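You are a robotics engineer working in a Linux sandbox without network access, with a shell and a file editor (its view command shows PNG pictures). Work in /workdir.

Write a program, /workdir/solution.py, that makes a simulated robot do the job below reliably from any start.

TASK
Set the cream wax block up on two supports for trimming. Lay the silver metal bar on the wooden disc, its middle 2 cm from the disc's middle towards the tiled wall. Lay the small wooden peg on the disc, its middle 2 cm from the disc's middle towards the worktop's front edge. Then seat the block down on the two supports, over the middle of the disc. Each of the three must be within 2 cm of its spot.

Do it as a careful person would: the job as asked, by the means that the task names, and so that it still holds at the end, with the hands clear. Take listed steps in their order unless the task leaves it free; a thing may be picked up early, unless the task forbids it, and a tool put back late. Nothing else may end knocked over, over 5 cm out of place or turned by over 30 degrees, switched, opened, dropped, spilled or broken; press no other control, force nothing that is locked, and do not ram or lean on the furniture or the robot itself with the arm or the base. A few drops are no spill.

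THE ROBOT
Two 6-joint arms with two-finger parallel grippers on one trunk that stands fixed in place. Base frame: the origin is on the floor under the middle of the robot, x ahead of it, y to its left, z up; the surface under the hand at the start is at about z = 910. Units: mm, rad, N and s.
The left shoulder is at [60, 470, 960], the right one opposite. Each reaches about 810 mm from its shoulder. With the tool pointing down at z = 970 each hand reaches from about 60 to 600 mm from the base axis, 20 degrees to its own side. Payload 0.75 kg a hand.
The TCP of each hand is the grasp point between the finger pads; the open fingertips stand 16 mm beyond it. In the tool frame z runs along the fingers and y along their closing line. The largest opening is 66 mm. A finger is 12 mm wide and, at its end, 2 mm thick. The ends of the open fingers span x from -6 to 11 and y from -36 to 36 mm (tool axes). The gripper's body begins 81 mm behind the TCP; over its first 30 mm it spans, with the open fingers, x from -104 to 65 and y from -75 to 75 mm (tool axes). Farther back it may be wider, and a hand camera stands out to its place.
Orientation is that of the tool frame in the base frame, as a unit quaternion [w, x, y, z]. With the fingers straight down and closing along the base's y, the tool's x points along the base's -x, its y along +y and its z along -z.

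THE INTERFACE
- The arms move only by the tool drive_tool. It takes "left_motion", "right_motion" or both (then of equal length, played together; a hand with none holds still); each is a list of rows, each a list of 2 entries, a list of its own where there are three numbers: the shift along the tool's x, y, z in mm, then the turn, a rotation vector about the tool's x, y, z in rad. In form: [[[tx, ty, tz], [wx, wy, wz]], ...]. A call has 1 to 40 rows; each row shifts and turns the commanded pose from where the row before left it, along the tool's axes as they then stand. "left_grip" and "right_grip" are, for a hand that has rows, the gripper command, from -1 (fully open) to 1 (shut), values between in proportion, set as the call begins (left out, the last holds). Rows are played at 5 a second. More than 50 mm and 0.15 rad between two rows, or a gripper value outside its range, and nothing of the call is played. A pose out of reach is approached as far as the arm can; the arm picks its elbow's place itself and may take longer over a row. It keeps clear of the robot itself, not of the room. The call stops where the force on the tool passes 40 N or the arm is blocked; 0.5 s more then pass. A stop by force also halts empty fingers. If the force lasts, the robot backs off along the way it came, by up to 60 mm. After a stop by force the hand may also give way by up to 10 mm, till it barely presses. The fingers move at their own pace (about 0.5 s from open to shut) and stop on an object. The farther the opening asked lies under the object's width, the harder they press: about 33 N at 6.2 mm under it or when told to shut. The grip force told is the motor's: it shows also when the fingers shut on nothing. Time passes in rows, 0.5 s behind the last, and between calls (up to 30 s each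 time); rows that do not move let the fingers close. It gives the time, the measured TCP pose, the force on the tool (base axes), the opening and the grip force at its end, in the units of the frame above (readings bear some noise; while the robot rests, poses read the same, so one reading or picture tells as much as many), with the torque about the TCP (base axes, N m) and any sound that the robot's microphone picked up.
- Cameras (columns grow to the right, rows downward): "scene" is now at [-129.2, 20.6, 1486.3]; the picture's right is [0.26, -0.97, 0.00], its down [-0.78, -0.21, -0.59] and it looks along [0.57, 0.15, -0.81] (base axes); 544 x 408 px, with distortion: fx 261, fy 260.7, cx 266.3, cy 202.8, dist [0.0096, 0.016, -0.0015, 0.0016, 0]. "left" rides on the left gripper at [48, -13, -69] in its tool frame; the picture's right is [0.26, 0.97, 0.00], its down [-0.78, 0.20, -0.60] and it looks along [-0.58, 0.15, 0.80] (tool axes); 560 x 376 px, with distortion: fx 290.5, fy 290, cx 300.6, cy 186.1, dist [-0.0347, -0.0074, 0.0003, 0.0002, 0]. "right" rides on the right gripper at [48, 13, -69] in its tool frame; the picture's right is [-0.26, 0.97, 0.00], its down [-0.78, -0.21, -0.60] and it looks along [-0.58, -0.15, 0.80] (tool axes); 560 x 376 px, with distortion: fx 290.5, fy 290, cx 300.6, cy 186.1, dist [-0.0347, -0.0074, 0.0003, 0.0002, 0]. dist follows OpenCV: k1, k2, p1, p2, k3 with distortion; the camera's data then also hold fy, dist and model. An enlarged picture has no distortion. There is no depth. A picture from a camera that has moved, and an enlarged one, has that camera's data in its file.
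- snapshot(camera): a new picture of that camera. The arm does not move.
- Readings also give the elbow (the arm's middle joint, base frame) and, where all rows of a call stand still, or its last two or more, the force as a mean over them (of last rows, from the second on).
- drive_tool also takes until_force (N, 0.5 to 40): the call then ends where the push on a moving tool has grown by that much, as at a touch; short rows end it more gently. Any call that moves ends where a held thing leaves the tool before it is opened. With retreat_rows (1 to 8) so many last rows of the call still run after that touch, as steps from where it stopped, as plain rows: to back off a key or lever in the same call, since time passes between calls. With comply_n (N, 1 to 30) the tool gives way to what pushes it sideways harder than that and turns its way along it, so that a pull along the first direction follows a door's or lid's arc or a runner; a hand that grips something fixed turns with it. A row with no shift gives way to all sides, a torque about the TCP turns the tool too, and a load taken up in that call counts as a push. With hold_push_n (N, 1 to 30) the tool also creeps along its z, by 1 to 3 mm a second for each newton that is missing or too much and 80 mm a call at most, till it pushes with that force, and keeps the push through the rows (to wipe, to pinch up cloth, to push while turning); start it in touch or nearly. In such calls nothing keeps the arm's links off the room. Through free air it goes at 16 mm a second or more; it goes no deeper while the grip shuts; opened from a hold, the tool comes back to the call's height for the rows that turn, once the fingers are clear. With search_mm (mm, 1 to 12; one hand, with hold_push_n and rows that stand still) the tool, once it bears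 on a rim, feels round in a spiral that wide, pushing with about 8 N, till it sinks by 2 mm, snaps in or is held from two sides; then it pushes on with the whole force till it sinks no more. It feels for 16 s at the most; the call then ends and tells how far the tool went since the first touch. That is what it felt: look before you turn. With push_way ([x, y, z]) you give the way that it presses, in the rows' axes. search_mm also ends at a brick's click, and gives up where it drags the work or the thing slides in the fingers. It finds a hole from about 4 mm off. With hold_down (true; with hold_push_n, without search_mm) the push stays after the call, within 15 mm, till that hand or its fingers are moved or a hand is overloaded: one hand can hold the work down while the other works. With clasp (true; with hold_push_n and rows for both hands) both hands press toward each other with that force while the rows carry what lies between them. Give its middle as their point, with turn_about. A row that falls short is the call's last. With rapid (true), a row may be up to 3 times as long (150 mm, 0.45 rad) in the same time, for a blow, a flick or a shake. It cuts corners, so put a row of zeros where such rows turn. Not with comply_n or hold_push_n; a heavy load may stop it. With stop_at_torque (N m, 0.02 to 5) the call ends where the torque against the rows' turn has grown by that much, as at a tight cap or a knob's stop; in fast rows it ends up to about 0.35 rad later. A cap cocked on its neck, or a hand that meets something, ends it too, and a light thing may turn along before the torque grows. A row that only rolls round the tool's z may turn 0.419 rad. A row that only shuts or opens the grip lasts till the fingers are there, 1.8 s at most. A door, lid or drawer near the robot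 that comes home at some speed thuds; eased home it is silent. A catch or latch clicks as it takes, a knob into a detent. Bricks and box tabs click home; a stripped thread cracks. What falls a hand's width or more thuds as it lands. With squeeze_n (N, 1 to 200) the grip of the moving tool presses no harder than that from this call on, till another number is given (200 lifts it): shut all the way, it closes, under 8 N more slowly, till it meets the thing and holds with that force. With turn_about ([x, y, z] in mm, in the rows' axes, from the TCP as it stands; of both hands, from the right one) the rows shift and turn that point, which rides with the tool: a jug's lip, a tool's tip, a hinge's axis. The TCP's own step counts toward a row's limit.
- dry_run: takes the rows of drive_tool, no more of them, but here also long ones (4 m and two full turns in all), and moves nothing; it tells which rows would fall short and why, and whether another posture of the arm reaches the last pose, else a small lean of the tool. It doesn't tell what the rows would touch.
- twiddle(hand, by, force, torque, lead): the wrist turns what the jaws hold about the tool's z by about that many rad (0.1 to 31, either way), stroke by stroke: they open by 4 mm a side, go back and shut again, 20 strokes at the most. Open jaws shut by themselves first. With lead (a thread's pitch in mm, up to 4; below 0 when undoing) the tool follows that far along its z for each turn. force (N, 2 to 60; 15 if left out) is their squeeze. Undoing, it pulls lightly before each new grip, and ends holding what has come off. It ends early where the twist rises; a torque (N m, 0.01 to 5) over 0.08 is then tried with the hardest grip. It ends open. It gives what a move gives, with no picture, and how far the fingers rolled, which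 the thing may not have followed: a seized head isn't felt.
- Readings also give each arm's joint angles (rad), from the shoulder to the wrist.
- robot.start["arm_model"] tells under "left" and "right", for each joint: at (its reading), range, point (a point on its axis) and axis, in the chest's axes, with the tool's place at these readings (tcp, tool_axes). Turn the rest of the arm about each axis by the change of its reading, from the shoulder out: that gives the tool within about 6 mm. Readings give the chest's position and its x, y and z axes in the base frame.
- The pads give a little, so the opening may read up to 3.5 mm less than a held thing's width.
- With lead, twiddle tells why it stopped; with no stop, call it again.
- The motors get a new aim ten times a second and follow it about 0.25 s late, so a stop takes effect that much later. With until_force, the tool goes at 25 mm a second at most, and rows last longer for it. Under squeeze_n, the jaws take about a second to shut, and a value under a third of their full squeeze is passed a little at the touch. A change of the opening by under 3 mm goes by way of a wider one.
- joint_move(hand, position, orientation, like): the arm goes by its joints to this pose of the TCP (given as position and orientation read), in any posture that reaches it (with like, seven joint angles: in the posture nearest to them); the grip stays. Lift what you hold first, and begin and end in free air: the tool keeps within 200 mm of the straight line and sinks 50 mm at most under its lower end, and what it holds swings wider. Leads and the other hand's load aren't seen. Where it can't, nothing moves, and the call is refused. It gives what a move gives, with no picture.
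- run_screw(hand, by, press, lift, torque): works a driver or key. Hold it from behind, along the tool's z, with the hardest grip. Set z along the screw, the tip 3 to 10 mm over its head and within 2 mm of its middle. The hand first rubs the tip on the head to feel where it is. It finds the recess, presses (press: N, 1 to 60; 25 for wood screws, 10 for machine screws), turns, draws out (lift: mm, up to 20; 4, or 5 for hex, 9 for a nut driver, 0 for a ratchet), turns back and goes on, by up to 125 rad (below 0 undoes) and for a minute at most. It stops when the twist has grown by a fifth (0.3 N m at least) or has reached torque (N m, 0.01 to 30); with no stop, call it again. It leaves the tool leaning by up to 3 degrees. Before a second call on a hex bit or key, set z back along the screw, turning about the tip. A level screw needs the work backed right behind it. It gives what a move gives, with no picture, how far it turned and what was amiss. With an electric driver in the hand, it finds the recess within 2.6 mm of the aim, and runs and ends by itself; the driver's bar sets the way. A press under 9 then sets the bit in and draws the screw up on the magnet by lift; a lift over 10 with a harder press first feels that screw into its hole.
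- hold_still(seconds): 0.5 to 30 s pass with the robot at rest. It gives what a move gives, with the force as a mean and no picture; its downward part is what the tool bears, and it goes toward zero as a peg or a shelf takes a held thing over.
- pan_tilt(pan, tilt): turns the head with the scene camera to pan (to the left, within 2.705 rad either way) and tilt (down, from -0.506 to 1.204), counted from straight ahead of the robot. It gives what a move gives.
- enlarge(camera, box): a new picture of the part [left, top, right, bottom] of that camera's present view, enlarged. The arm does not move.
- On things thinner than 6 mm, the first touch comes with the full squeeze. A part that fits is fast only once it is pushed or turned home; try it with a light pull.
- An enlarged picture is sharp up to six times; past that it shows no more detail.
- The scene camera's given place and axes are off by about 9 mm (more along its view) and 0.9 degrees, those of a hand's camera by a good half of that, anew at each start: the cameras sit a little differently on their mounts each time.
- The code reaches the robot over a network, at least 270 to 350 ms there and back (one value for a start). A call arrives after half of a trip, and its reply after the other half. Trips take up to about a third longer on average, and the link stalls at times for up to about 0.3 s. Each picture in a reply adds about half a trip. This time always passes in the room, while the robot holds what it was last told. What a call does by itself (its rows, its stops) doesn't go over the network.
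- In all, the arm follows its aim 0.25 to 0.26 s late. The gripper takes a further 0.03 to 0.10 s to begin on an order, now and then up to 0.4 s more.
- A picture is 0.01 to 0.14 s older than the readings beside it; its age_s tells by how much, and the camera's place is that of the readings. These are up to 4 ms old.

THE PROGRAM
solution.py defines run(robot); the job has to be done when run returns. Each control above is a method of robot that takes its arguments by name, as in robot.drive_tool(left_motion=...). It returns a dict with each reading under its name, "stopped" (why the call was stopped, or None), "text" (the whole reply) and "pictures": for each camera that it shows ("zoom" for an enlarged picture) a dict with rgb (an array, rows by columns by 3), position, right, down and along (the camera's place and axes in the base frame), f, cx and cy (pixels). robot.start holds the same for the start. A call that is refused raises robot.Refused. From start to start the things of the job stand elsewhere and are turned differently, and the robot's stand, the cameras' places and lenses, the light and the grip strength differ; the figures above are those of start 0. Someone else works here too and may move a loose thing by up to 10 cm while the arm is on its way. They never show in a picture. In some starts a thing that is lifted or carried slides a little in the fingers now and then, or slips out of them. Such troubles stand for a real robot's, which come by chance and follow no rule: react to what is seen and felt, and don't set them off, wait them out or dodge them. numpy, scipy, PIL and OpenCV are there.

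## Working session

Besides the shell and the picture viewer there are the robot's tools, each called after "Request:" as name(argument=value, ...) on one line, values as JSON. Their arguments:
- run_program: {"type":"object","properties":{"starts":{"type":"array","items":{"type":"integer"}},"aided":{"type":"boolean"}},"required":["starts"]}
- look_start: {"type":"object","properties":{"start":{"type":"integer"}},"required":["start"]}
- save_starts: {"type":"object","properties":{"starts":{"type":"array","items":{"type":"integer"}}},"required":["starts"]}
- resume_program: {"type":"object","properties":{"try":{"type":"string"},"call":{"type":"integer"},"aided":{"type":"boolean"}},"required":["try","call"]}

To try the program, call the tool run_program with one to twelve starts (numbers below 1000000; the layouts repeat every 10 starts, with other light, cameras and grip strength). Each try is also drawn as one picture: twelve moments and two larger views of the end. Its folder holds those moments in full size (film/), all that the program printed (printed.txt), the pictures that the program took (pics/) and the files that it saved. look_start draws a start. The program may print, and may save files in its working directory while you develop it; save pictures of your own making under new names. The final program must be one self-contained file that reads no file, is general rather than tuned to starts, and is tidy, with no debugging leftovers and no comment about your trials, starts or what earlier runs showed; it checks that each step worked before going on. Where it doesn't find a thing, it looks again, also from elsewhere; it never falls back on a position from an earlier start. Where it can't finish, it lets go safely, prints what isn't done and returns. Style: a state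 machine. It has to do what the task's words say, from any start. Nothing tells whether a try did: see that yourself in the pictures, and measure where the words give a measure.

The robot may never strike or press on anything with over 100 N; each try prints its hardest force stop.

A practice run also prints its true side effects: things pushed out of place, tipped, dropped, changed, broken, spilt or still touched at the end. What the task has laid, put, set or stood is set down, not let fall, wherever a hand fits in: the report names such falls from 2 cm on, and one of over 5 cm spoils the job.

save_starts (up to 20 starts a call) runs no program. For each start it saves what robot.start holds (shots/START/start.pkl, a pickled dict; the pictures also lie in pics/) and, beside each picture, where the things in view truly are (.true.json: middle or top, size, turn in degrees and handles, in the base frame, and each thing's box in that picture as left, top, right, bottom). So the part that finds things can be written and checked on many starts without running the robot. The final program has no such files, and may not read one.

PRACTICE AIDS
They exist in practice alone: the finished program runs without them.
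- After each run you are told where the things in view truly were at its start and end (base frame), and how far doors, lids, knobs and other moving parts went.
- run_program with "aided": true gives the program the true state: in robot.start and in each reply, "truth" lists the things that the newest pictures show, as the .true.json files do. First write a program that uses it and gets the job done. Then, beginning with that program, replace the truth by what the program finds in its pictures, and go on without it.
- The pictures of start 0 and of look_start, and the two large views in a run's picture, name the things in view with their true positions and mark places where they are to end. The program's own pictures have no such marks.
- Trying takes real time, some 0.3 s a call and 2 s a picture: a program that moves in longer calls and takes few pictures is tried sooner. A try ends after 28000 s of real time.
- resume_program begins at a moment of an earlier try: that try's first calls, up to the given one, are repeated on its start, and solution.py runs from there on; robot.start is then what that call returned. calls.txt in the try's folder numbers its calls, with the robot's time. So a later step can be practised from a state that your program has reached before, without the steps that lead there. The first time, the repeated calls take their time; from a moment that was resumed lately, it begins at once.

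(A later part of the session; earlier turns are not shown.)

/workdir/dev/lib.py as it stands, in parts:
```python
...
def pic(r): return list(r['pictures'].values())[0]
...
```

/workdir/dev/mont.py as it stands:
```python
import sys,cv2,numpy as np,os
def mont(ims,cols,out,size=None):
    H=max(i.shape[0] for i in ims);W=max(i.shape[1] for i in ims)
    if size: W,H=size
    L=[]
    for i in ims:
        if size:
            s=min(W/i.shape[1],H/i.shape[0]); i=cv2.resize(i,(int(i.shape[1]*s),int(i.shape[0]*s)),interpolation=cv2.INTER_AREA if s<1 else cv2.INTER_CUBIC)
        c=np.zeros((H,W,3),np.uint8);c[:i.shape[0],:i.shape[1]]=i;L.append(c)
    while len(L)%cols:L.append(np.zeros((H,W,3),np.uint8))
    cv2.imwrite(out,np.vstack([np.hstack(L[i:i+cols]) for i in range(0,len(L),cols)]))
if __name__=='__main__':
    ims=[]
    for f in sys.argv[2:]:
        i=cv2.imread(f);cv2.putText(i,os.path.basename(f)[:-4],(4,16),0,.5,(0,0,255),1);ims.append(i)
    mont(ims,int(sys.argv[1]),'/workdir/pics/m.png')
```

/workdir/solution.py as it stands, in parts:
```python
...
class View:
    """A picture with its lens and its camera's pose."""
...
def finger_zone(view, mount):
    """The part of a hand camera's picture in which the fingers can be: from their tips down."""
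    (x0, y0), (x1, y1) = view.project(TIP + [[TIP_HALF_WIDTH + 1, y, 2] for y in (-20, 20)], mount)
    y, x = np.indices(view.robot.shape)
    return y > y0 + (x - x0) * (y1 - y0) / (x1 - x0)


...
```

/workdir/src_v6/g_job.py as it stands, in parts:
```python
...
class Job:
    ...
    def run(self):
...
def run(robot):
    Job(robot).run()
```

Request:
run_program(starts=[70,71,72,74,76,77], aided=true)

```text
start 70: the program ran to its end; ended at 329 s after 159 calls; force stops 0; side effects: none; picture: runs/021_start70/film.png
truly, at the start (base frame, mm): wick centring bar middle [338.0, -49.0, 916.0], turned 90.0 degrees; large wooden lid middle [583.0, 186.0, 917.0], turned 90.0 degrees; plain wooden peg middle [314.0, 182.0, 915.0], turned 180.0 degrees; soy wax block middle [517.0, 289.0, 924.0], turned 180.0 degrees; used pitcher middle [558.0, 506.0, 966.0], turned 110.0 degrees
truly, at the end (base frame, mm): wick centring bar middle [605.0, 185.0, 930.0], turned 93.0 degrees; large wooden lid middle [583.0, 186.0, 917.0], turned 90.0 degrees; plain wooden peg middle [565.0, 181.0, 929.0], turned -174.0 degrees; soy wax block middle [580.0, 185.0, 949.0], turned 93.0 degrees; used pitcher middle [558.0, 506.0, 966.0], turned 110.0 degrees
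truly, parts that move: microwave time dial turns from 0 (shut) to 330 (open) degrees: -0 at the start, -0 to -0 on the way, -0 at the end; microwave start button slides from 0 (shut) to 2 (open) mm: -0 at the start, -0 to -0 on the way, -0 at the end; microwave stop button slides from 0 (shut) to 2 (open) mm: -0 at the start, -0 to -0 on the way, -0 at the end; wash-up unit cupboard door turns from 0 (shut) to 94 (open) degrees: 0 at the start, 0 to 0 on the way, 0 at the end
test drop bar 41
Stopped in 'carry': test drop
Looking again: the move went wrong.
test drop peg 89
Stopped in 'carry': test drop
Looking again: the move went wrong.
Stopped in 'lift': stopped in row 5 (left hand): the held thing left the tool; the commanded pose is now the measured one
Looking again: the move went wrong.
test drop block 34
Stopped in 'carry': test drop
Looking again: the move went wrong.
Done: the block is seated on the bar and the peg.

start 71: the program ran to its end; ended at 800 s after 182 calls; force stops 0; side effects: wick centring bar was let fall 3 cm into its place; picture: runs/021_start71/film.png
truly, at the start (base frame, mm): wick centring bar middle [443.0, -1.0, 916.0], turned 90.0 degrees; large wooden lid middle [646.0, 212.0, 917.0], turned 90.0 degrees; plain wooden peg middle [461.0, 110.0, 915.0], turned 180.0 degrees; soy wax block middle [483.0, 214.0, 924.0], turned 180.0 degrees
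truly, at the end (base frame, mm): wick centring bar middle [622.0, 176.0, 925.0], turned 98.0 degrees; large wooden lid middle [646.0, 212.0, 917.0], turned 90.0 degrees; plain wooden peg middle [461.0, 110.0, 915.0], turned 180.0 degrees; soy wax block middle [483.0, 214.0, 924.0], turned 180.0 degrees; microwave time dial middle [441.0, 672.0, 1007.0], turned to -0.0 degrees (shut 0.0, open 330.0); microwave stop button middle [450.0, 694.0, 899.0], slid to -0.0 (shut 0.0, open 2.0); used pitcher middle [671.0, 406.0, 966.0], turned 110.0 degrees
truly, parts that move: microwave time dial turns from 0 (shut) to 330 (open) degrees: -0 at the start, -0 to -0 on the way, -0 at the end; microwave start button slides from 0 (shut) to 2 (open) mm: -0 at the start, -0 to -0 on the way, -0 at the end; microwave stop button slides from 0 (shut) to 2 (open) mm: -0 at the start, -0 to -0 on the way, -0 at the end
test drop bar 54
Stopped in 'carry': test drop
Looking again: the move went wrong.
Looking again: the bar is not where it was.
Looking again: the bar is not where it was.
Looking again: the bar is not where it was.
Looking again: the bar is not where it was.
Looking again: the bar is not where it was.
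Looking again: the bar is not where it was.
Looking again: the bar is not where it was.
Looking again: the bar is not where it was.
Looking again: the bar is not where it was.
Looking again: the bar is not where it was.
Looking again: the bar is not where it was.
Looking again: the bar is not where it was.
Looking again: the bar is not where it was.
Looking again: the bar is not where it was.
Looking again: the bar is not where it was.
Not done (too many tries at 'find'): the bar is not in place, the peg is not in place, the block is not in place.

start 72: the program ran to its end; ended at 439 s after 211 calls; force stops 0; side effects: none; picture: runs/021_start72/film.png
truly, at the start (base frame, mm): wick centring bar middle [440.0, 11.0, 918.0], turned 90.0 degrees; large wooden lid middle [599.0, 175.0, 917.0], turned 90.0 degrees; plain wooden peg middle [380.0, 45.0, 915.0], turned 180.0 degrees; soy wax block middle [351.0, 262.0, 924.0], turned 180.0 degrees; mug middle [478.0, -880.0, 957.0], turned 120.0 degrees; used pitcher middle [509.0, 465.0, 966.0], turned 110.0 degrees; washing-up liquid middle [798.0, -720.0, 1022.0], turned -90.0 degrees
truly, at the end (base frame, mm): wick centring bar middle [616.0, 175.0, 930.0], turned 100.0 degrees; large wooden lid middle [597.0, 174.0, 917.0], turned 90.0 degrees; plain wooden peg middle [577.0, 170.0, 929.0], turned -169.0 degrees; soy wax block middle [594.0, 172.0, 949.0], turned 101.0 degrees; used pitcher middle [509.0, 465.0, 966.0], turned 110.0 degrees
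truly, parts that move: wash-up unit cupboard door turns from 0 (shut) to 94 (open) degrees: 0 at the start, 0 to 0 on the way, 0 at the end
test drop bar 16
Stopped in 'carry': test drop
Looking again: the move went wrong.
Looking again: the peg is not where it was.
test drop peg 55
Stopped in 'carry': test drop
Looking again: the move went wrong.
test drop block 87
Stopped in 'carry': test drop
Looking again: the move went wrong.
Looking again: the peg was missed.
Done: the block is seated on the bar and the peg.

start 74: the program ran to its end; ended at 444 s after 201 calls; force stops 0; side effects: none; picture: runs/021_start74/film.png
truly, at the start (base frame, mm): wick centring bar middle [489.0, -83.0, 918.0], turned 90.0 degrees; large wooden lid middle [593.0, 144.0, 917.0], turned 90.0 degrees; plain wooden peg middle [284.0, 17.0, 915.0], turned 180.0 degrees; soy wax block middle [354.0, 221.0, 924.0], turned -180.0 degrees; used pitcher middle [509.0, 375.0, 966.0], turned 110.0 degrees
truly, at the end (base frame, mm): wick centring bar middle [611.0, 143.0, 930.0], turned 103.0 degrees; large wooden lid middle [593.0, 144.0, 917.0], turned 90.0 degrees; plain wooden peg middle [575.0, 140.0, 929.0], turned -167.0 degrees; soy wax block middle [589.0, 139.0, 949.0], turned 104.0 degrees; used pitcher middle [509.0, 375.0, 966.0], turned 110.0 degrees; microwave stop button middle [450.0, 794.0, 899.0], slid to -0.0 (shut 0.0, open 2.0)
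truly, parts that move: microwave start button slides from 0 (shut) to 2 (open) mm: -0 at the start, -0 to -0 on the way, -0 at the end; microwave stop button slides from 0 (shut) to 2 (open) mm: -0 at the start, -0 to -0 on the way, -0 at the end; tap spout turns from 0 (shut) to 60 (open) degrees: 0 at the start, 0 to 0 on the way, 0 at the end; wash-up unit cupboard door turns from 0 (shut) to 94 (open) degrees: 0 at the start, 0 to 0 on the way, 0 at the end
Stopped in 'lift': stopped in row 2 (left hand): the held thing left the tool; the commanded pose is now the measured one
Looking again: the move went wrong.
test drop bar 69
Stopped in 'carry': test drop
Looking again: the move went wrong.
test drop peg 63
Stopped in 'carry': test drop
Looking again: the move went wrong.
test drop block 93
Stopped in 'carry': test drop
Looking again: the move went wrong.
Done: the block is seated on the bar and the peg.

start 76: the program ran to its end; ended at 513 s after 262 calls; force stops 0; side effects: none; picture: runs/021_start76/film.png
truly, at the start (base frame, mm): wick centring bar middle [375.0, -88.0, 918.0], turned 90.0 degrees; large wooden lid middle [579.0, 127.0, 917.0], turned 90.0 degrees; plain wooden peg middle [302.0, 135.0, 915.0], turned 180.0 degrees; soy wax block middle [452.0, 187.0, 924.0], turned 180.0 degrees; used pitcher middle [509.0, 401.0, 966.0], turned 110.0 degrees
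truly, at the end (base frame, mm): wick centring bar middle [601.0, 123.0, 930.0], turned 100.0 degrees; large wooden lid middle [580.0, 125.0, 917.0], turned 90.0 degrees; plain wooden peg middle [560.0, 121.0, 929.0], turned 15.0 degrees; soy wax block middle [398.0, 83.0, 924.0], turned 89.0 degrees; used pitcher middle [509.0, 401.0, 966.0], turned 110.0 degrees; microwave time dial middle [441.0, 772.0, 1007.0], turned to -0.0 degrees (shut 0.0, open 330.0); microwave stop button middle [450.0, 794.0, 899.0], slid to -0.0 (shut 0.0, open 2.0)
truly, parts that move: microwave time dial turns from 0 (shut) to 330 (open) degrees: -0 at the start, -0 to -0 on the way, -0 at the end; microwave start button slides from 0 (shut) to 2 (open) mm: -0 at the start, -0 to -0 on the way, -0 at the end; microwave stop button slides from 0 (shut) to 2 (open) mm: -0 at the start, -0 to -0 on the way, -0 at the end
test drop bar 85
Stopped in 'carry': test drop
Looking again: the move went wrong.
test drop peg 35
Stopped in 'carry': test drop
Looking again: the move went wrong.
test drop block 83
Stopped in 'carry': test drop
Looking again: the move went wrong.
Looking again: the peg is not where it was.
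Looking again: the peg is not under the hand.
Looking again: the peg is not under the hand.
Looking again: the peg is not under the hand.
Looking again: the peg is not under the hand.
Looking again: the peg is not where it was.
Looking again: the peg is not under the hand.
Looking again: the peg is not under the hand.
Looking again: the peg is not under the hand.
Looking again: the peg is not under the hand.
Not done (too many tries at 'choose'): the peg is not in place, the block is not in place.

start 77: the program ran to its end; ended at 433 s after 93 calls; force stops 2, the hardest at 44 N; side effects: wick centring bar was let fall 4 cm into its place; picture: runs/021_start77/film.png
truly, at the start (base frame, mm): wick centring bar middle [314.0, -221.0, 916.0], turned 90.0 degrees; large wooden lid middle [572.0, -151.0, 917.0], turned 90.0 degrees; plain wooden peg middle [466.0, -182.0, 915.0], turned 180.0 degrees; soy wax block middle [317.0, -27.0, 924.0], turned -180.0 degrees; microwave time dial middle [441.0, 472.0, 1007.0], turned to -0.0 degrees (shut 0.0, open 330.0); microwave start button middle [450.0, 450.0, 899.0], slid to -0.0 (shut 0.0, open 2.0); microwave stop button middle [450.0, 494.0, 899.0], slid to -0.0 (shut 0.0, open 2.0); microwave door middle [466.0, 716.0, 1001.0], turned to 0.0 degrees (shut 0.0, open 100.0); used pitcher middle [509.0, 239.0, 966.0], turned 110.0 degrees
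truly, at the end (base frame, mm): wick centring bar middle [464.0, -168.0, 917.0], turned 158.0 degrees; large wooden lid middle [572.0, -151.0, 917.0], turned 90.0 degrees; plain wooden peg middle [464.0, -182.0, 915.0], turned -178.0 degrees; soy wax block middle [317.0, -27.0, 924.0], turned -180.0 degrees; microwave time dial middle [441.0, 472.0, 1007.0], turned to -0.0 degrees (shut 0.0, open 330.0); microwave start button middle [450.0, 450.0, 899.0], slid to -0.0 (shut 0.0, open 2.0); microwave stop button middle [450.0, 494.0, 899.0], slid to -0.0 (shut 0.0, open 2.0); microwave door middle [466.0, 716.0, 1001.0], turned to 0.0 degrees (shut 0.0, open 100.0); used pitcher middle [509.0, 239.0, 966.0], turned 110.0 degrees
truly, parts that move: microwave time dial turns from 0 (shut) to 330 (open) degrees: -0 at the start, -0 to -0 on the way, -0 at the end; microwave start button slides from 0 (shut) to 2 (open) mm: -0 at the start, -0 to -0 on the way, -0 at the end; microwave stop button slides from 0 (shut) to 2 (open) mm: -0 at the start, -0 to -0 on the way, -0 at the end; microwave door turns from 0 (shut) to 100 (open) degrees: 0 at the start, 0 to 0 on the way, 0 at the end
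test drop bar 79
Stopped in 'carry': test drop
Looking again: the move went wrong.
Stopped in 'approach': stopped in row 10 (left hand): the force on the tool passed its limit at 44 N (the readings are from after the stop); the commanded pose is now the measured one
Looking again: the move went wrong.
Stopped in 'approach': stopped in row 10 (left hand): the force on the tool passed its limit at 40 N (the readings are from after the stop); the commanded pose is now the measured one
Looking again: the move went wrong.
Not done (not found: bar): the bar is not in place, the peg is not in place, the block is not in place.
```

```bash
cd /workdir && (python3 dev/replay.py runs/021_start77 -s -v > runs/021_start77/trace.txt 2>&1 & python3 dev/replay.py runs/021_start76 -s > runs/021_start76/trace.txt 2>&1; wait); awk '/test drop bar/{n=1} n' runs/021_start77/trace.txt | grep -v "refine \(disc\|block\|pitcher\)" | cut -c1-210 | head -40
```

```text
test drop bar 79
Stopped in 'carry': test drop
29 t81 recover 
Looking again: the move went wrong.
    30 r n1 [505.7 -217.8 976.8] (h86 l22 r-5) lag [2.2 -1.6 0.0] w 45.2 F [-8.0, -4.3, -0.7]
    31 r n21 [255.3 -456.3 1099.1] (h2 l2 r5) lag [-0.8 -0.3 -0.0] w 45.2 F [10.0, 1.5, 7.7]
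31 t88 find 
    37 refine peg [459.1 -185.7 910.0] yaw 92 tilt 0 d [-0.5 1.5 -0.0] sup 0.85 shown 1.00 like 0.50
37 t88 look_elsewhere 
    38 l n12 [303.3 162.4 1083.3] (h-41 l1 r-1) lag [-0.3 -1.6 -1.2] w 66.0 F [-9.3, 13.1, -10.9]
    39 look l 572 [-6.5 -6.2 0.0 -2.2 0.4 3.3]
    40 l n6 [294.2 24.2 1081.6] (h-17 l0 r-1) lag [0.6 -0.6 -3.2] w 66.0 F [-14.1, 25.4, -14.1]
    41 look l 577 [-5.7 -5.1 0.8 -1.9 0.6 2.8]
    42 l n13 [394.3 193.3 1081.9] (h-77 l2 r-0) lag [-0.6 -0.9 -2.8] w 66.0 F [15.7, -13.0, 7.7]
    43 look l 469 [-5.6 -6.3 0.9 -2.3 0.1 3.2]
    44 l n18 [254.6 451.5 1099.8] (h3 l2 r-2) lag [-1.1 -0.7 0.6] w 66.0 F [8.4, -0.4, 4.7]
    45 r n12 [297.7 -170.5 1086.2] (h47 l1 r5) lag [0.2 0.1 0.9] w 66.0 F [-11.3, -13.2, -10.0]
    46 look r 619 [-11.9 -0.1 2.5 4.4 2.8 2.1]
    47 r n11 [254.2 -455.6 1100.3] (h3 l1 r5) lag [-1.9 -0.0 0.7] w 66.0 F [10.0, 1.1, 5.7]
47 t166 choose disc[566.8 -154.5 910.0]0 block[311.5 -30.0 910.0]-0 peg[459.1 -185.7 910.0]92 pitcher[513.5 209.2 910.0]0 bar[679.3 487.9 910.0]65
47 t166 approach bar left pick [658.0 450.8 936.2] (h65 l22 r-9) place [435.0 27.6 932.9] (h-90 l22 r0) aside=True
    48 l n17 [416.7 435.7 1072.9] (h27 l10 r-5) lag [0.0 0.0 0.0] w 65.5 F [-0.2, -0.3, 2.7]
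Stopped in 'approach': stopped in row 10 (left hand): the force on the tool passed its limit at 44 N (the readings are from after the stop); the commanded pose is now the measured one
48 t192 recover 
Looking again: the move went wrong.
    49 l n7 [255.4 454.5 1099.2] (h4 l2 r-2) lag [-0.4 2.3 -0.0] w 62.5 F [10.0, -1.9, 7.1]
49 t195 find 
    55 refine bar [673.3 488.2 910.0] yaw 73 tilt 0 d [-2.3 5.5 0.0] sup 0.09 shown 1.00 like 0.72
    55 refine peg [459.1 -185.8 910.0] yaw 92 tilt 0 d [-0.0 0.1 -0.0] sup 0.84 shown 1.00 like 0.50
55 t195 look_elsewhere 
    56 l n12 [305.4 163.7 1084.8] (h-41 l2 r-1) lag [1.9 0.2 -0.5] w 65.5 F [-9.1, 13.0, -9.3]
    57 look l 562 [-6.4 -6.1 -0.0 -2.2 0.4 3.3]
    58 l n6 [297.9 24.5 1084.9] (h-17 l0 r-1) lag [3.7 -0.1 -1.1] w 65.5 F [-13.2, 25.2, -14.0]
    59 look l 589 [-5.6 -5.2 1.0 -1.8 0.6 2.7]
    60 l n13 [398.7 193.8 1083.5] (h-76 l2 r0) lag [4.3 0.1 -2.2] w 65.5 F [17.3, -15.2, 10.4]
    61 look l 468 [-5.4 -6.2 1.1 -2.3 0.1 3.2]
    62 l n17 [255.1 451.7 1098.3] (h4 l1 r-3) lag [-1.1 -0.3 -0.9] w 65.5 F [10.6, -2.1, 6.4]
    63 r n12 [299.1 -170.7 1086.1] (h47 l1 r5) lag [1.2 -0.4 0.1] w 66.0 F [-11.2, -13.6, -11.6]
    64 look r 622 [-11.7 -0.1 2.7 4.4 2.7 2.1]
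    65 r n11 [257.1 -455.7 1098.1] (h3 l1 r5) lag [0.9 -0.1 -1.5] w 66.0 F [10.0, 1.0, 5.8]
```

```bash
cd /workdir && cat dev/t20.py; sed -n 80,120p dev/replay.py
```

```text
from lib import *
log=pickle.load(open('/workdir/runs/%s/log.pkl'%sys.argv[1],'rb'))
mont([cv2.putText(pic(log[int(i)][2])['rgb'][:,:,::-1].copy(),i,(5,20),0,.6,(0,0,255),2) for i in sys.argv[2:]],3,'/workdir/pics/m.png')
                        if v.shows(u): im[int(u[1]+.5),int(u[0]+.5)]=(255,0,0)
        mont(list(ims.values()),3,'/workdir/pics/m.png')
if '-s' in sys.argv:
    out=[]
    for (i,n,sh,views,f,who),a in zip(FITS,ARGS):
        if who in('confirm','aim','follow','fit_held','refine','seems_moved') and len(views)<3: out.append((i,n,who,[(v.call,v.pose) for v in views],a,tuple(f)))
    pickle.dump(out,open(d+'/fits.pkl','wb'));pickle.dump(({k:v for k,v in Fake.start.items() if k!='pictures'},LOOKS),open(d+'/looks.pkl','wb'))
if '-f' in sys.argv: pickle.dump(FOLLOW,open(d+'/follow.pkl','wb'))
```

```bash
cd /workdir/dev && python3 t20.py 021_start77 4 32 37 46 41 43
```

```text
(no output)
```

View /workdir/pics/m.png

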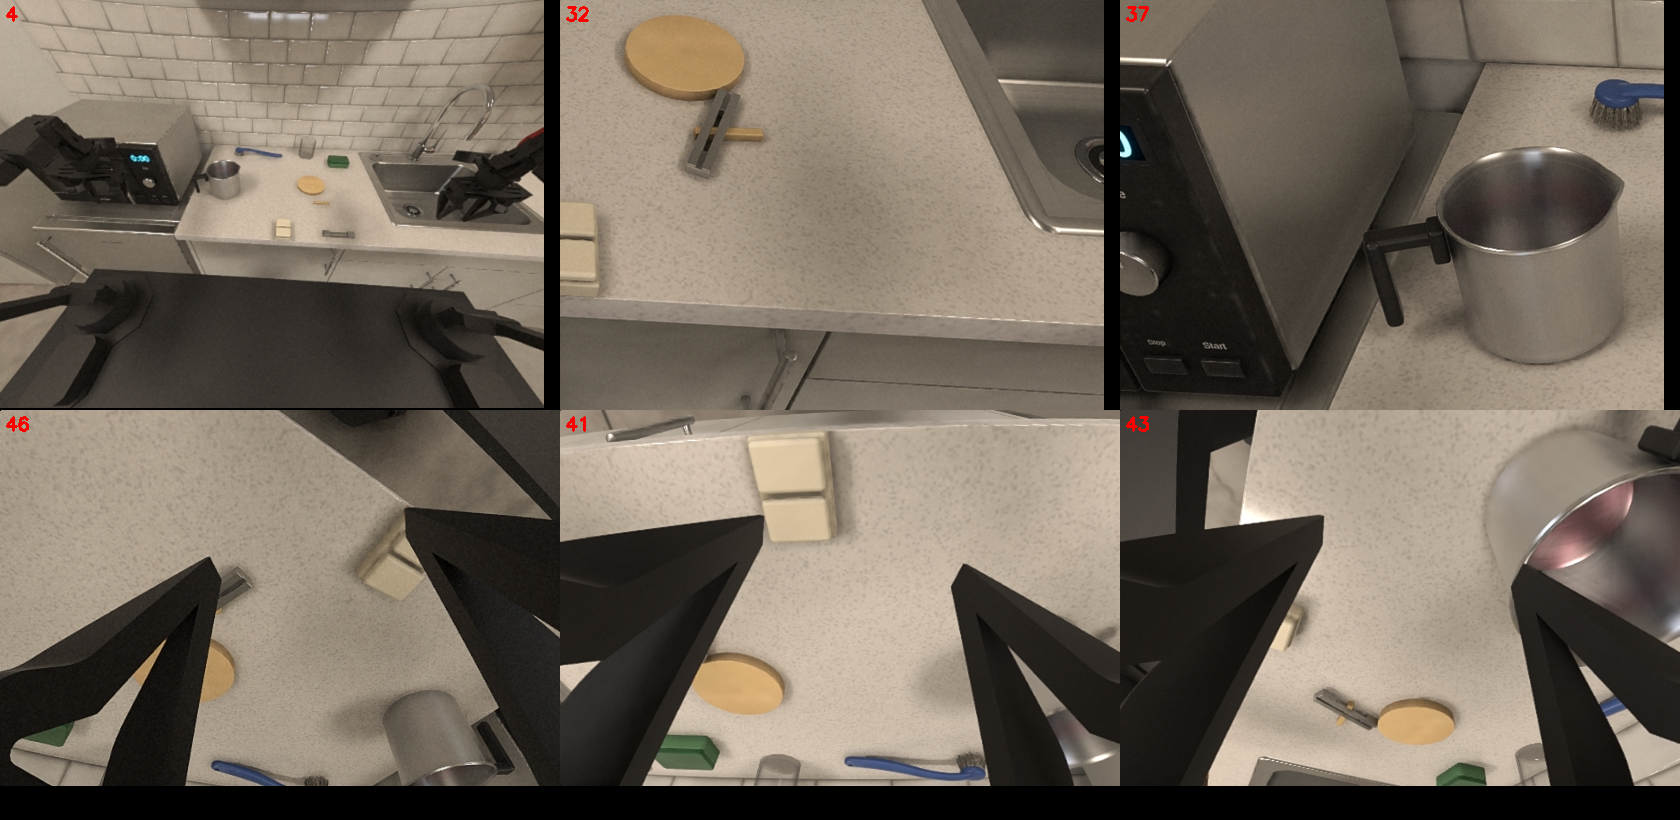

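```bash
cd /workdir && awk '/test drop block/{n=1} n' runs/021_start76/trace.txt | grep -v "refine \(disc\|block\|pitcher\)\|look\|fit_held" | sed 's/pitcher\[.*//; s/disc\[[^]]*\]0//' | cut -c1-190 | head -24; cat > /tmp/tr.py <<'E'
import pickle,sys
log=pickle.load(open('/workdir/runs/%s/log.pkl'%sys.argv[1],'rb'));last=None
for i,(n,k,r) in enumerate(log):
    t=[(t['centre'],t['yaw'],t.get('tilt')) for t in r.get('truth',[]) if sys.argv[2] in t['name']]
    if t and t!=last and int(sys.argv[3])<=i<=int(sys.argv[4]): print(i,t,end='; ');last=t
print()
E
python3 /tmp/tr.py 021_start76 peg 100 300; python3 /tmp/tr.py 021_start71 bar 28 100; timeout 120 python3 -u dev/replay.py runs/021_start71 2>&1 | awk '/test drop bar/{n=1} n' | grep -v "refine \(disc\|block\|pitcher\)"| cut -c1-190 | head -12
```

```text
test drop block 83
Stopped in 'carry': test drop
Looking again: the move went wrong.
118 t245 choose  
118 t245 approach block left pick [491.9 153.0 939.7] (h-27 l12 r-4) place [390.0 70.5 931.0] (h-90 l-0 r0) aside=True
130 t278 set_down [390.0 70.5 930.1] (h-90 l1 r0)
138 t294 choose  
138 t294 approach peg left pick [599.0 124.0 954.8] (h-90 l43 r10) place [551.4 119.6 946.4] (h-80 l34 r0) aside=False
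   141 refine peg [599.7 116.3 933.4] yaw 100 tilt 1 d [-0.9 3.2 2.3] sup 0.51 shown 0.99 like 0.91
Looking again: the peg is not where it was.
   148 refine peg [603.2 118.3 930.8] yaw 83 tilt 14 d [1.6 -0.2 0.0] sup 0.80 shown 0.99 like 0.94
148 t309 choose  
148 t309 approach peg left pick [598.5 126.4 954.0] (h-94 l42 r14) place [550.7 118.0 946.6] (h-80 l28 r3) aside=False
   151 refine peg [600.8 118.8 932.5] yaw 79 tilt 17 d [-0.2 2.3 1.9] sup 0.68 shown 0.97 like 0.97
   153 refine peg [601.3 123.2 931.2] yaw 78 tilt 17 d [4.6 0.3 0.0] sup 0.50 shown 0.98 like 0.38
Looking again: the peg is not under the hand.
   161 refine peg [601.4 119.7 932.3] yaw 76 tilt 21 d [1.1 -0.4 0.0] sup 0.74 shown 0.97 like 0.97
161 t333 choose  
161 t333 approach peg left pick [595.6 129.2 954.5] (h-98 l41 r19) place [549.8 116.5 946.6] (h-80 l22 r6) aside=False
   164 refine peg [598.1 119.1 934.5] yaw 86 tilt 13 d [-2.1 2.7 2.3] sup 0.72 shown 0.96 like 0.96
   166 refine peg [596.2 125.4 933.0] yaw 99 tilt 13 d [6.3 2.4 0.0] sup 0.79 shown 0.81 like 0.03
Looking again: the peg is not under the hand.
   174 refine peg [598.3 118.6 934.7] yaw 85 tilt 14 d [-0.5 -0.3 0.0] sup 0.73 shown 0.96 like 0.94
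174 t355 choose  
100 [([560.0, 121.0, 929.0], 8.0, 90)]; 110 [([560.0, 121.0, 929.0], 151.0, 90)]; 125 [([560.0, 121.0, 929.0], 85.0, 90)]; 126 [([560.0, 121.0, 929.0], 15.0, 90)]; 
28 [([442.0, 0.0, 959.0], 90.0, 1)]; 29 [([625.0, 176.0, 960.0], 102.0, 8)]; 30 [([622.0, 176.0, 925.0], 98.0, 171)]; 
test drop bar 54
Stopped in 'carry': test drop
Looking again: the move went wrong.
38 t94 choose disc[649.3 211.0 910.0]-0 block[486.1 212.7 910.0]0 peg[464.5 108.7 910.0]90 pitcher[684.0 378.6 910.0]-0 bar[611.0 171.8 924.0]87
```

```bash
cd /workdir/dev && python3 - <<'E'
from lib import *
ims=[]
for run,cs in(('021_start76',(116,138,141)),('021_start71',(40,41))):
    log=pickle.load(open('/workdir/runs/%s/log.pkl'%run,'rb'))
    for i in cs:
        while 'pictures' not in log[i][2] or not log[i][2]['pictures']: i+=1
        ims.append(cv2.putText(pic(log[i][2])['rgb'][:,:,::-1].copy(),run[-2:]+':%d'%i,(5,20),0,.6,(0,0,255),2))
mont(ims,3,'/workdir/pics/m.png')
E
grep -n "choose" ../runs/021_start76/trace.txt | sed -n 5,8p | cut -c1-220
```

```text
34:99 t218 choose disc[571.4 119.6 910.0]0 block[442.5 180.5 910.0]0 pitcher[506.4 370.2 910.0]-0 bar[593.0 117.4 924.0]-80 peg[550.1 115.2 924.0]99
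41:118 t245 choose disc[571.3 119.8 910.0]0 pitcher[506.3 370.2 910.0]-0 bar[593.0 117.4 924.0]-80 peg[603.0 116.7 931.0]88 block[491.4 151.7 918.3]154
48:138 t294 choose disc[571.3 119.8 910.0]0 pitcher[506.3 370.2 910.0]-0 bar[593.0 117.4 924.0]-80 peg[603.0 116.7 931.0]88 block[389.5 76.1 910.0]-90
54:148 t309 choose disc[571.6 119.6 910.0]0 pitcher[506.3 370.2 910.0]-0 bar[593.1 117.3 924.0]-80 peg[603.2 118.3 930.8]83 block[389.6 76.1 910.0]-90
```

View /workdir/pics/m.png

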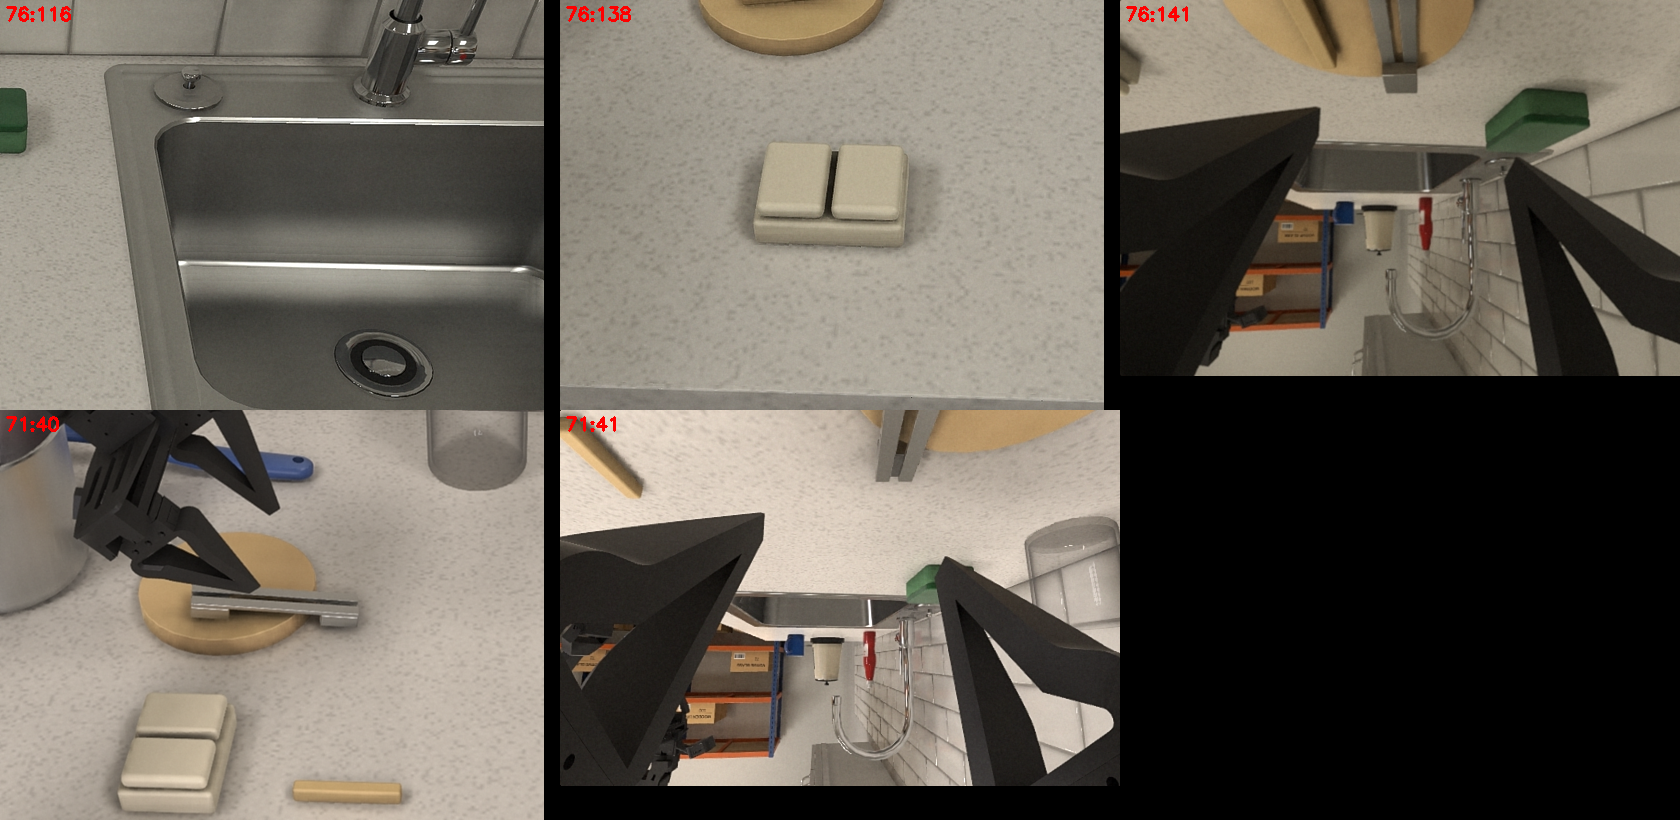

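```bash
cd /workdir && cat > dev/rp.py <<'E'
"""Replays RUN with its own program and stores the job's state at the start of each state."""
import sys,pickle,copy,numpy as np,os
for d in sys.argv[1:]:
    lim=10**9
    if ':' in d: d,lim=d.split(':');lim=int(lim)
    g={'print':lambda *a:None};exec(compile(open('/workdir/runs/'+d+'/solution.py').read().split('_plain_run = run')[0],'sol','exec'),g)
    log=pickle.load(open('/workdir/runs/'+d+'/log.pkl','rb'))
    class End(BaseException):pass
    class Fake:
        start=log[0][2];i=0
        class Refused(Exception):pass
        def __getattr__(s,n):
            def f(**k):
                Fake.i+=1
                if Fake.i>=min(len(log),lim) or log[Fake.i][0]!=n: raise End
                return log[Fake.i][2]
            return f
    views={};states=[]
    vi=g['View'].__init__
    def init(s,p): vi(s,p);views[Fake.i]=s
    g['View'].__init__=init
    def wrap(n):
        o=getattr(g['Job'],n)
        def f(s):
            states.append(dict(call=Fake.i,state=n,name=s.name,things=dict(s.things),bare=s.bare[:,:].astype(np.float32) if n in('find','look_elsewhere') else None));return o(s)
        f.__name__=n;setattr(g['Job'],n,f)
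    for n in 'find look_elsewhere choose approach grasp lift aim set_down check'.split():wrap(n)
    job=g['Job'](Fake())
    try: job.run()
    except End: pass
    pickle.dump(dict(states=states,poses={i:v.pose for i,v in views.items()},mounts={a.name:a.mount for a in job.arms}),open('/workdir/runs/'+d+'/states.pkl','wb'))
E
cat >> dev/lib.py <<'E'
class Rec:
    def __init__(s,run):
        d='/workdir/runs/'+run;s.log=pickle.load(open(d+'/log.pkl','rb'));s.__dict__.update(pickle.load(open(d+'/states.pkl','rb')))
    def view(s,i):
        cam,p=list(s.log[i][2]['pictures'].items())[0];v=View(p);v.pose=s.poses[i];v.rgb=p['rgb']
        if cam in s.mounts: v.robot*=finger_zone(v,s.mounts[cam])
        return v
    def truth(s,i,key):
        for j in range(i,-1,-1):
            for t in s.log[j][2].get('truth',[]):
                if key in t['name']: return t['centre'],t['yaw'],t.get('tilt')
E
(python3 dev/rp.py 021_start70 021_start71:55 021_start72 019_start70 013_start43 013_start45 020_start45 & python3 dev/rp.py 021_start74 021_start76:165 021_start77 019_start78 019_start73 013_start48 013_start49; wait); cd dev; python3 - <<'E'
from lib import *
for f in sorted(glob.glob('/workdir/runs/*/states.pkl')):
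    st=pickle.load(open(f,'rb'))['states'];b=st[0]['bare'];t=cKDTree(b[:,:2])
    print(f.split('/')[-2],len(b),b.min(0)[:2],b.max(0)[:2],{n:round(t.query(p[:2,3])[0]) for n,p in st[1]['things'].items()})
E
```

```text
Still running in the background as job /tmp/bash_jobs.1000/f75362358558 (pid 6274).
```

```bash
cat /tmp/bash_jobs.1000/f75362358558/stdout /tmp/bash_jobs.1000/f75362358558/stderr; env | grep -i thread
```

```text
013_start43 1138 [ 295.38 -395.49] [743.77 317.65] {'disc': 53, 'block': 49, 'bar': 23, 'peg': 6, 'pitcher': 64}
013_start45 942 [ 253.12 -367.6 ] [688.65 331.9 ] {'disc': 12, 'block': 50, 'bar': 30, 'peg': 5, 'pitcher': 36}
013_start48 1061 [ 309.42 -312.56] [715.67 373.98] {'disc': 57, 'block': 27, 'bar': 12, 'peg': 22, 'pitcher': 75}
013_start49 1079 [ 253.08 -424.59] [687.32 317.68] {'disc': 43, 'block': 47, 'bar': 5, 'peg': 5, 'pitcher': 74}
019_start70 1011 [ 267.11 -271.09] [743.41 346.17] {'disc': 62, 'block': 31, 'bar': 22, 'peg': 10, 'pitcher': 139}
019_start73 1152 [ 267.72 -423.72] [743.71 331.59] {'disc': 39, 'block': 49, 'bar': 17, 'peg': 7, 'pitcher': 59}
019_start78 1022 [ 281.29 -384.26] [729.05 359.42] {'disc': 47, 'block': 29, 'bar': 13, 'peg': 19, 'pitcher': 91}
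020_start45 924 [ 253.76 -369.41] [688.49 345.63] {'disc': 65, 'block': 50, 'bar': 8, 'peg': 5, 'pitcher': 47}
021_start70 1009 [ 267.41 -423.46] [743.35 346.2 ] {'disc': 62, 'block': 32, 'bar': 22, 'peg': 18, 'pitcher': 138}
021_start71 1226 [ 281.39 -326.63] [771.53 345.59] {'disc': 75, 'block': 36, 'bar': 10, 'peg': 1, 'pitcher': 100}
021_start72 727 [ 254.33 -423.47] [699.74 359.48] {'disc': 56, 'block': 35, 'bar': 11, 'peg': 3, 'pitcher': 99}
021_start74 921 [ 267.69 -382.09] [714.67 345.61] {'disc': 70, 'block': 21, 'bar': 16, 'peg': 60, 'pitcher': 46}
021_start76 929 [ 268.37 -284.63] [688.55 345.53] {'disc': 54, 'block': 31, 'bar': 25, 'peg': 16, 'pitcher': 55}
021_start77 1203 [ 268.04 -340.92] [757.42 331.83] {'disc': 61, 'block': 45, 'bar': 17, 'peg': 18, 'pitcher': 59}
```

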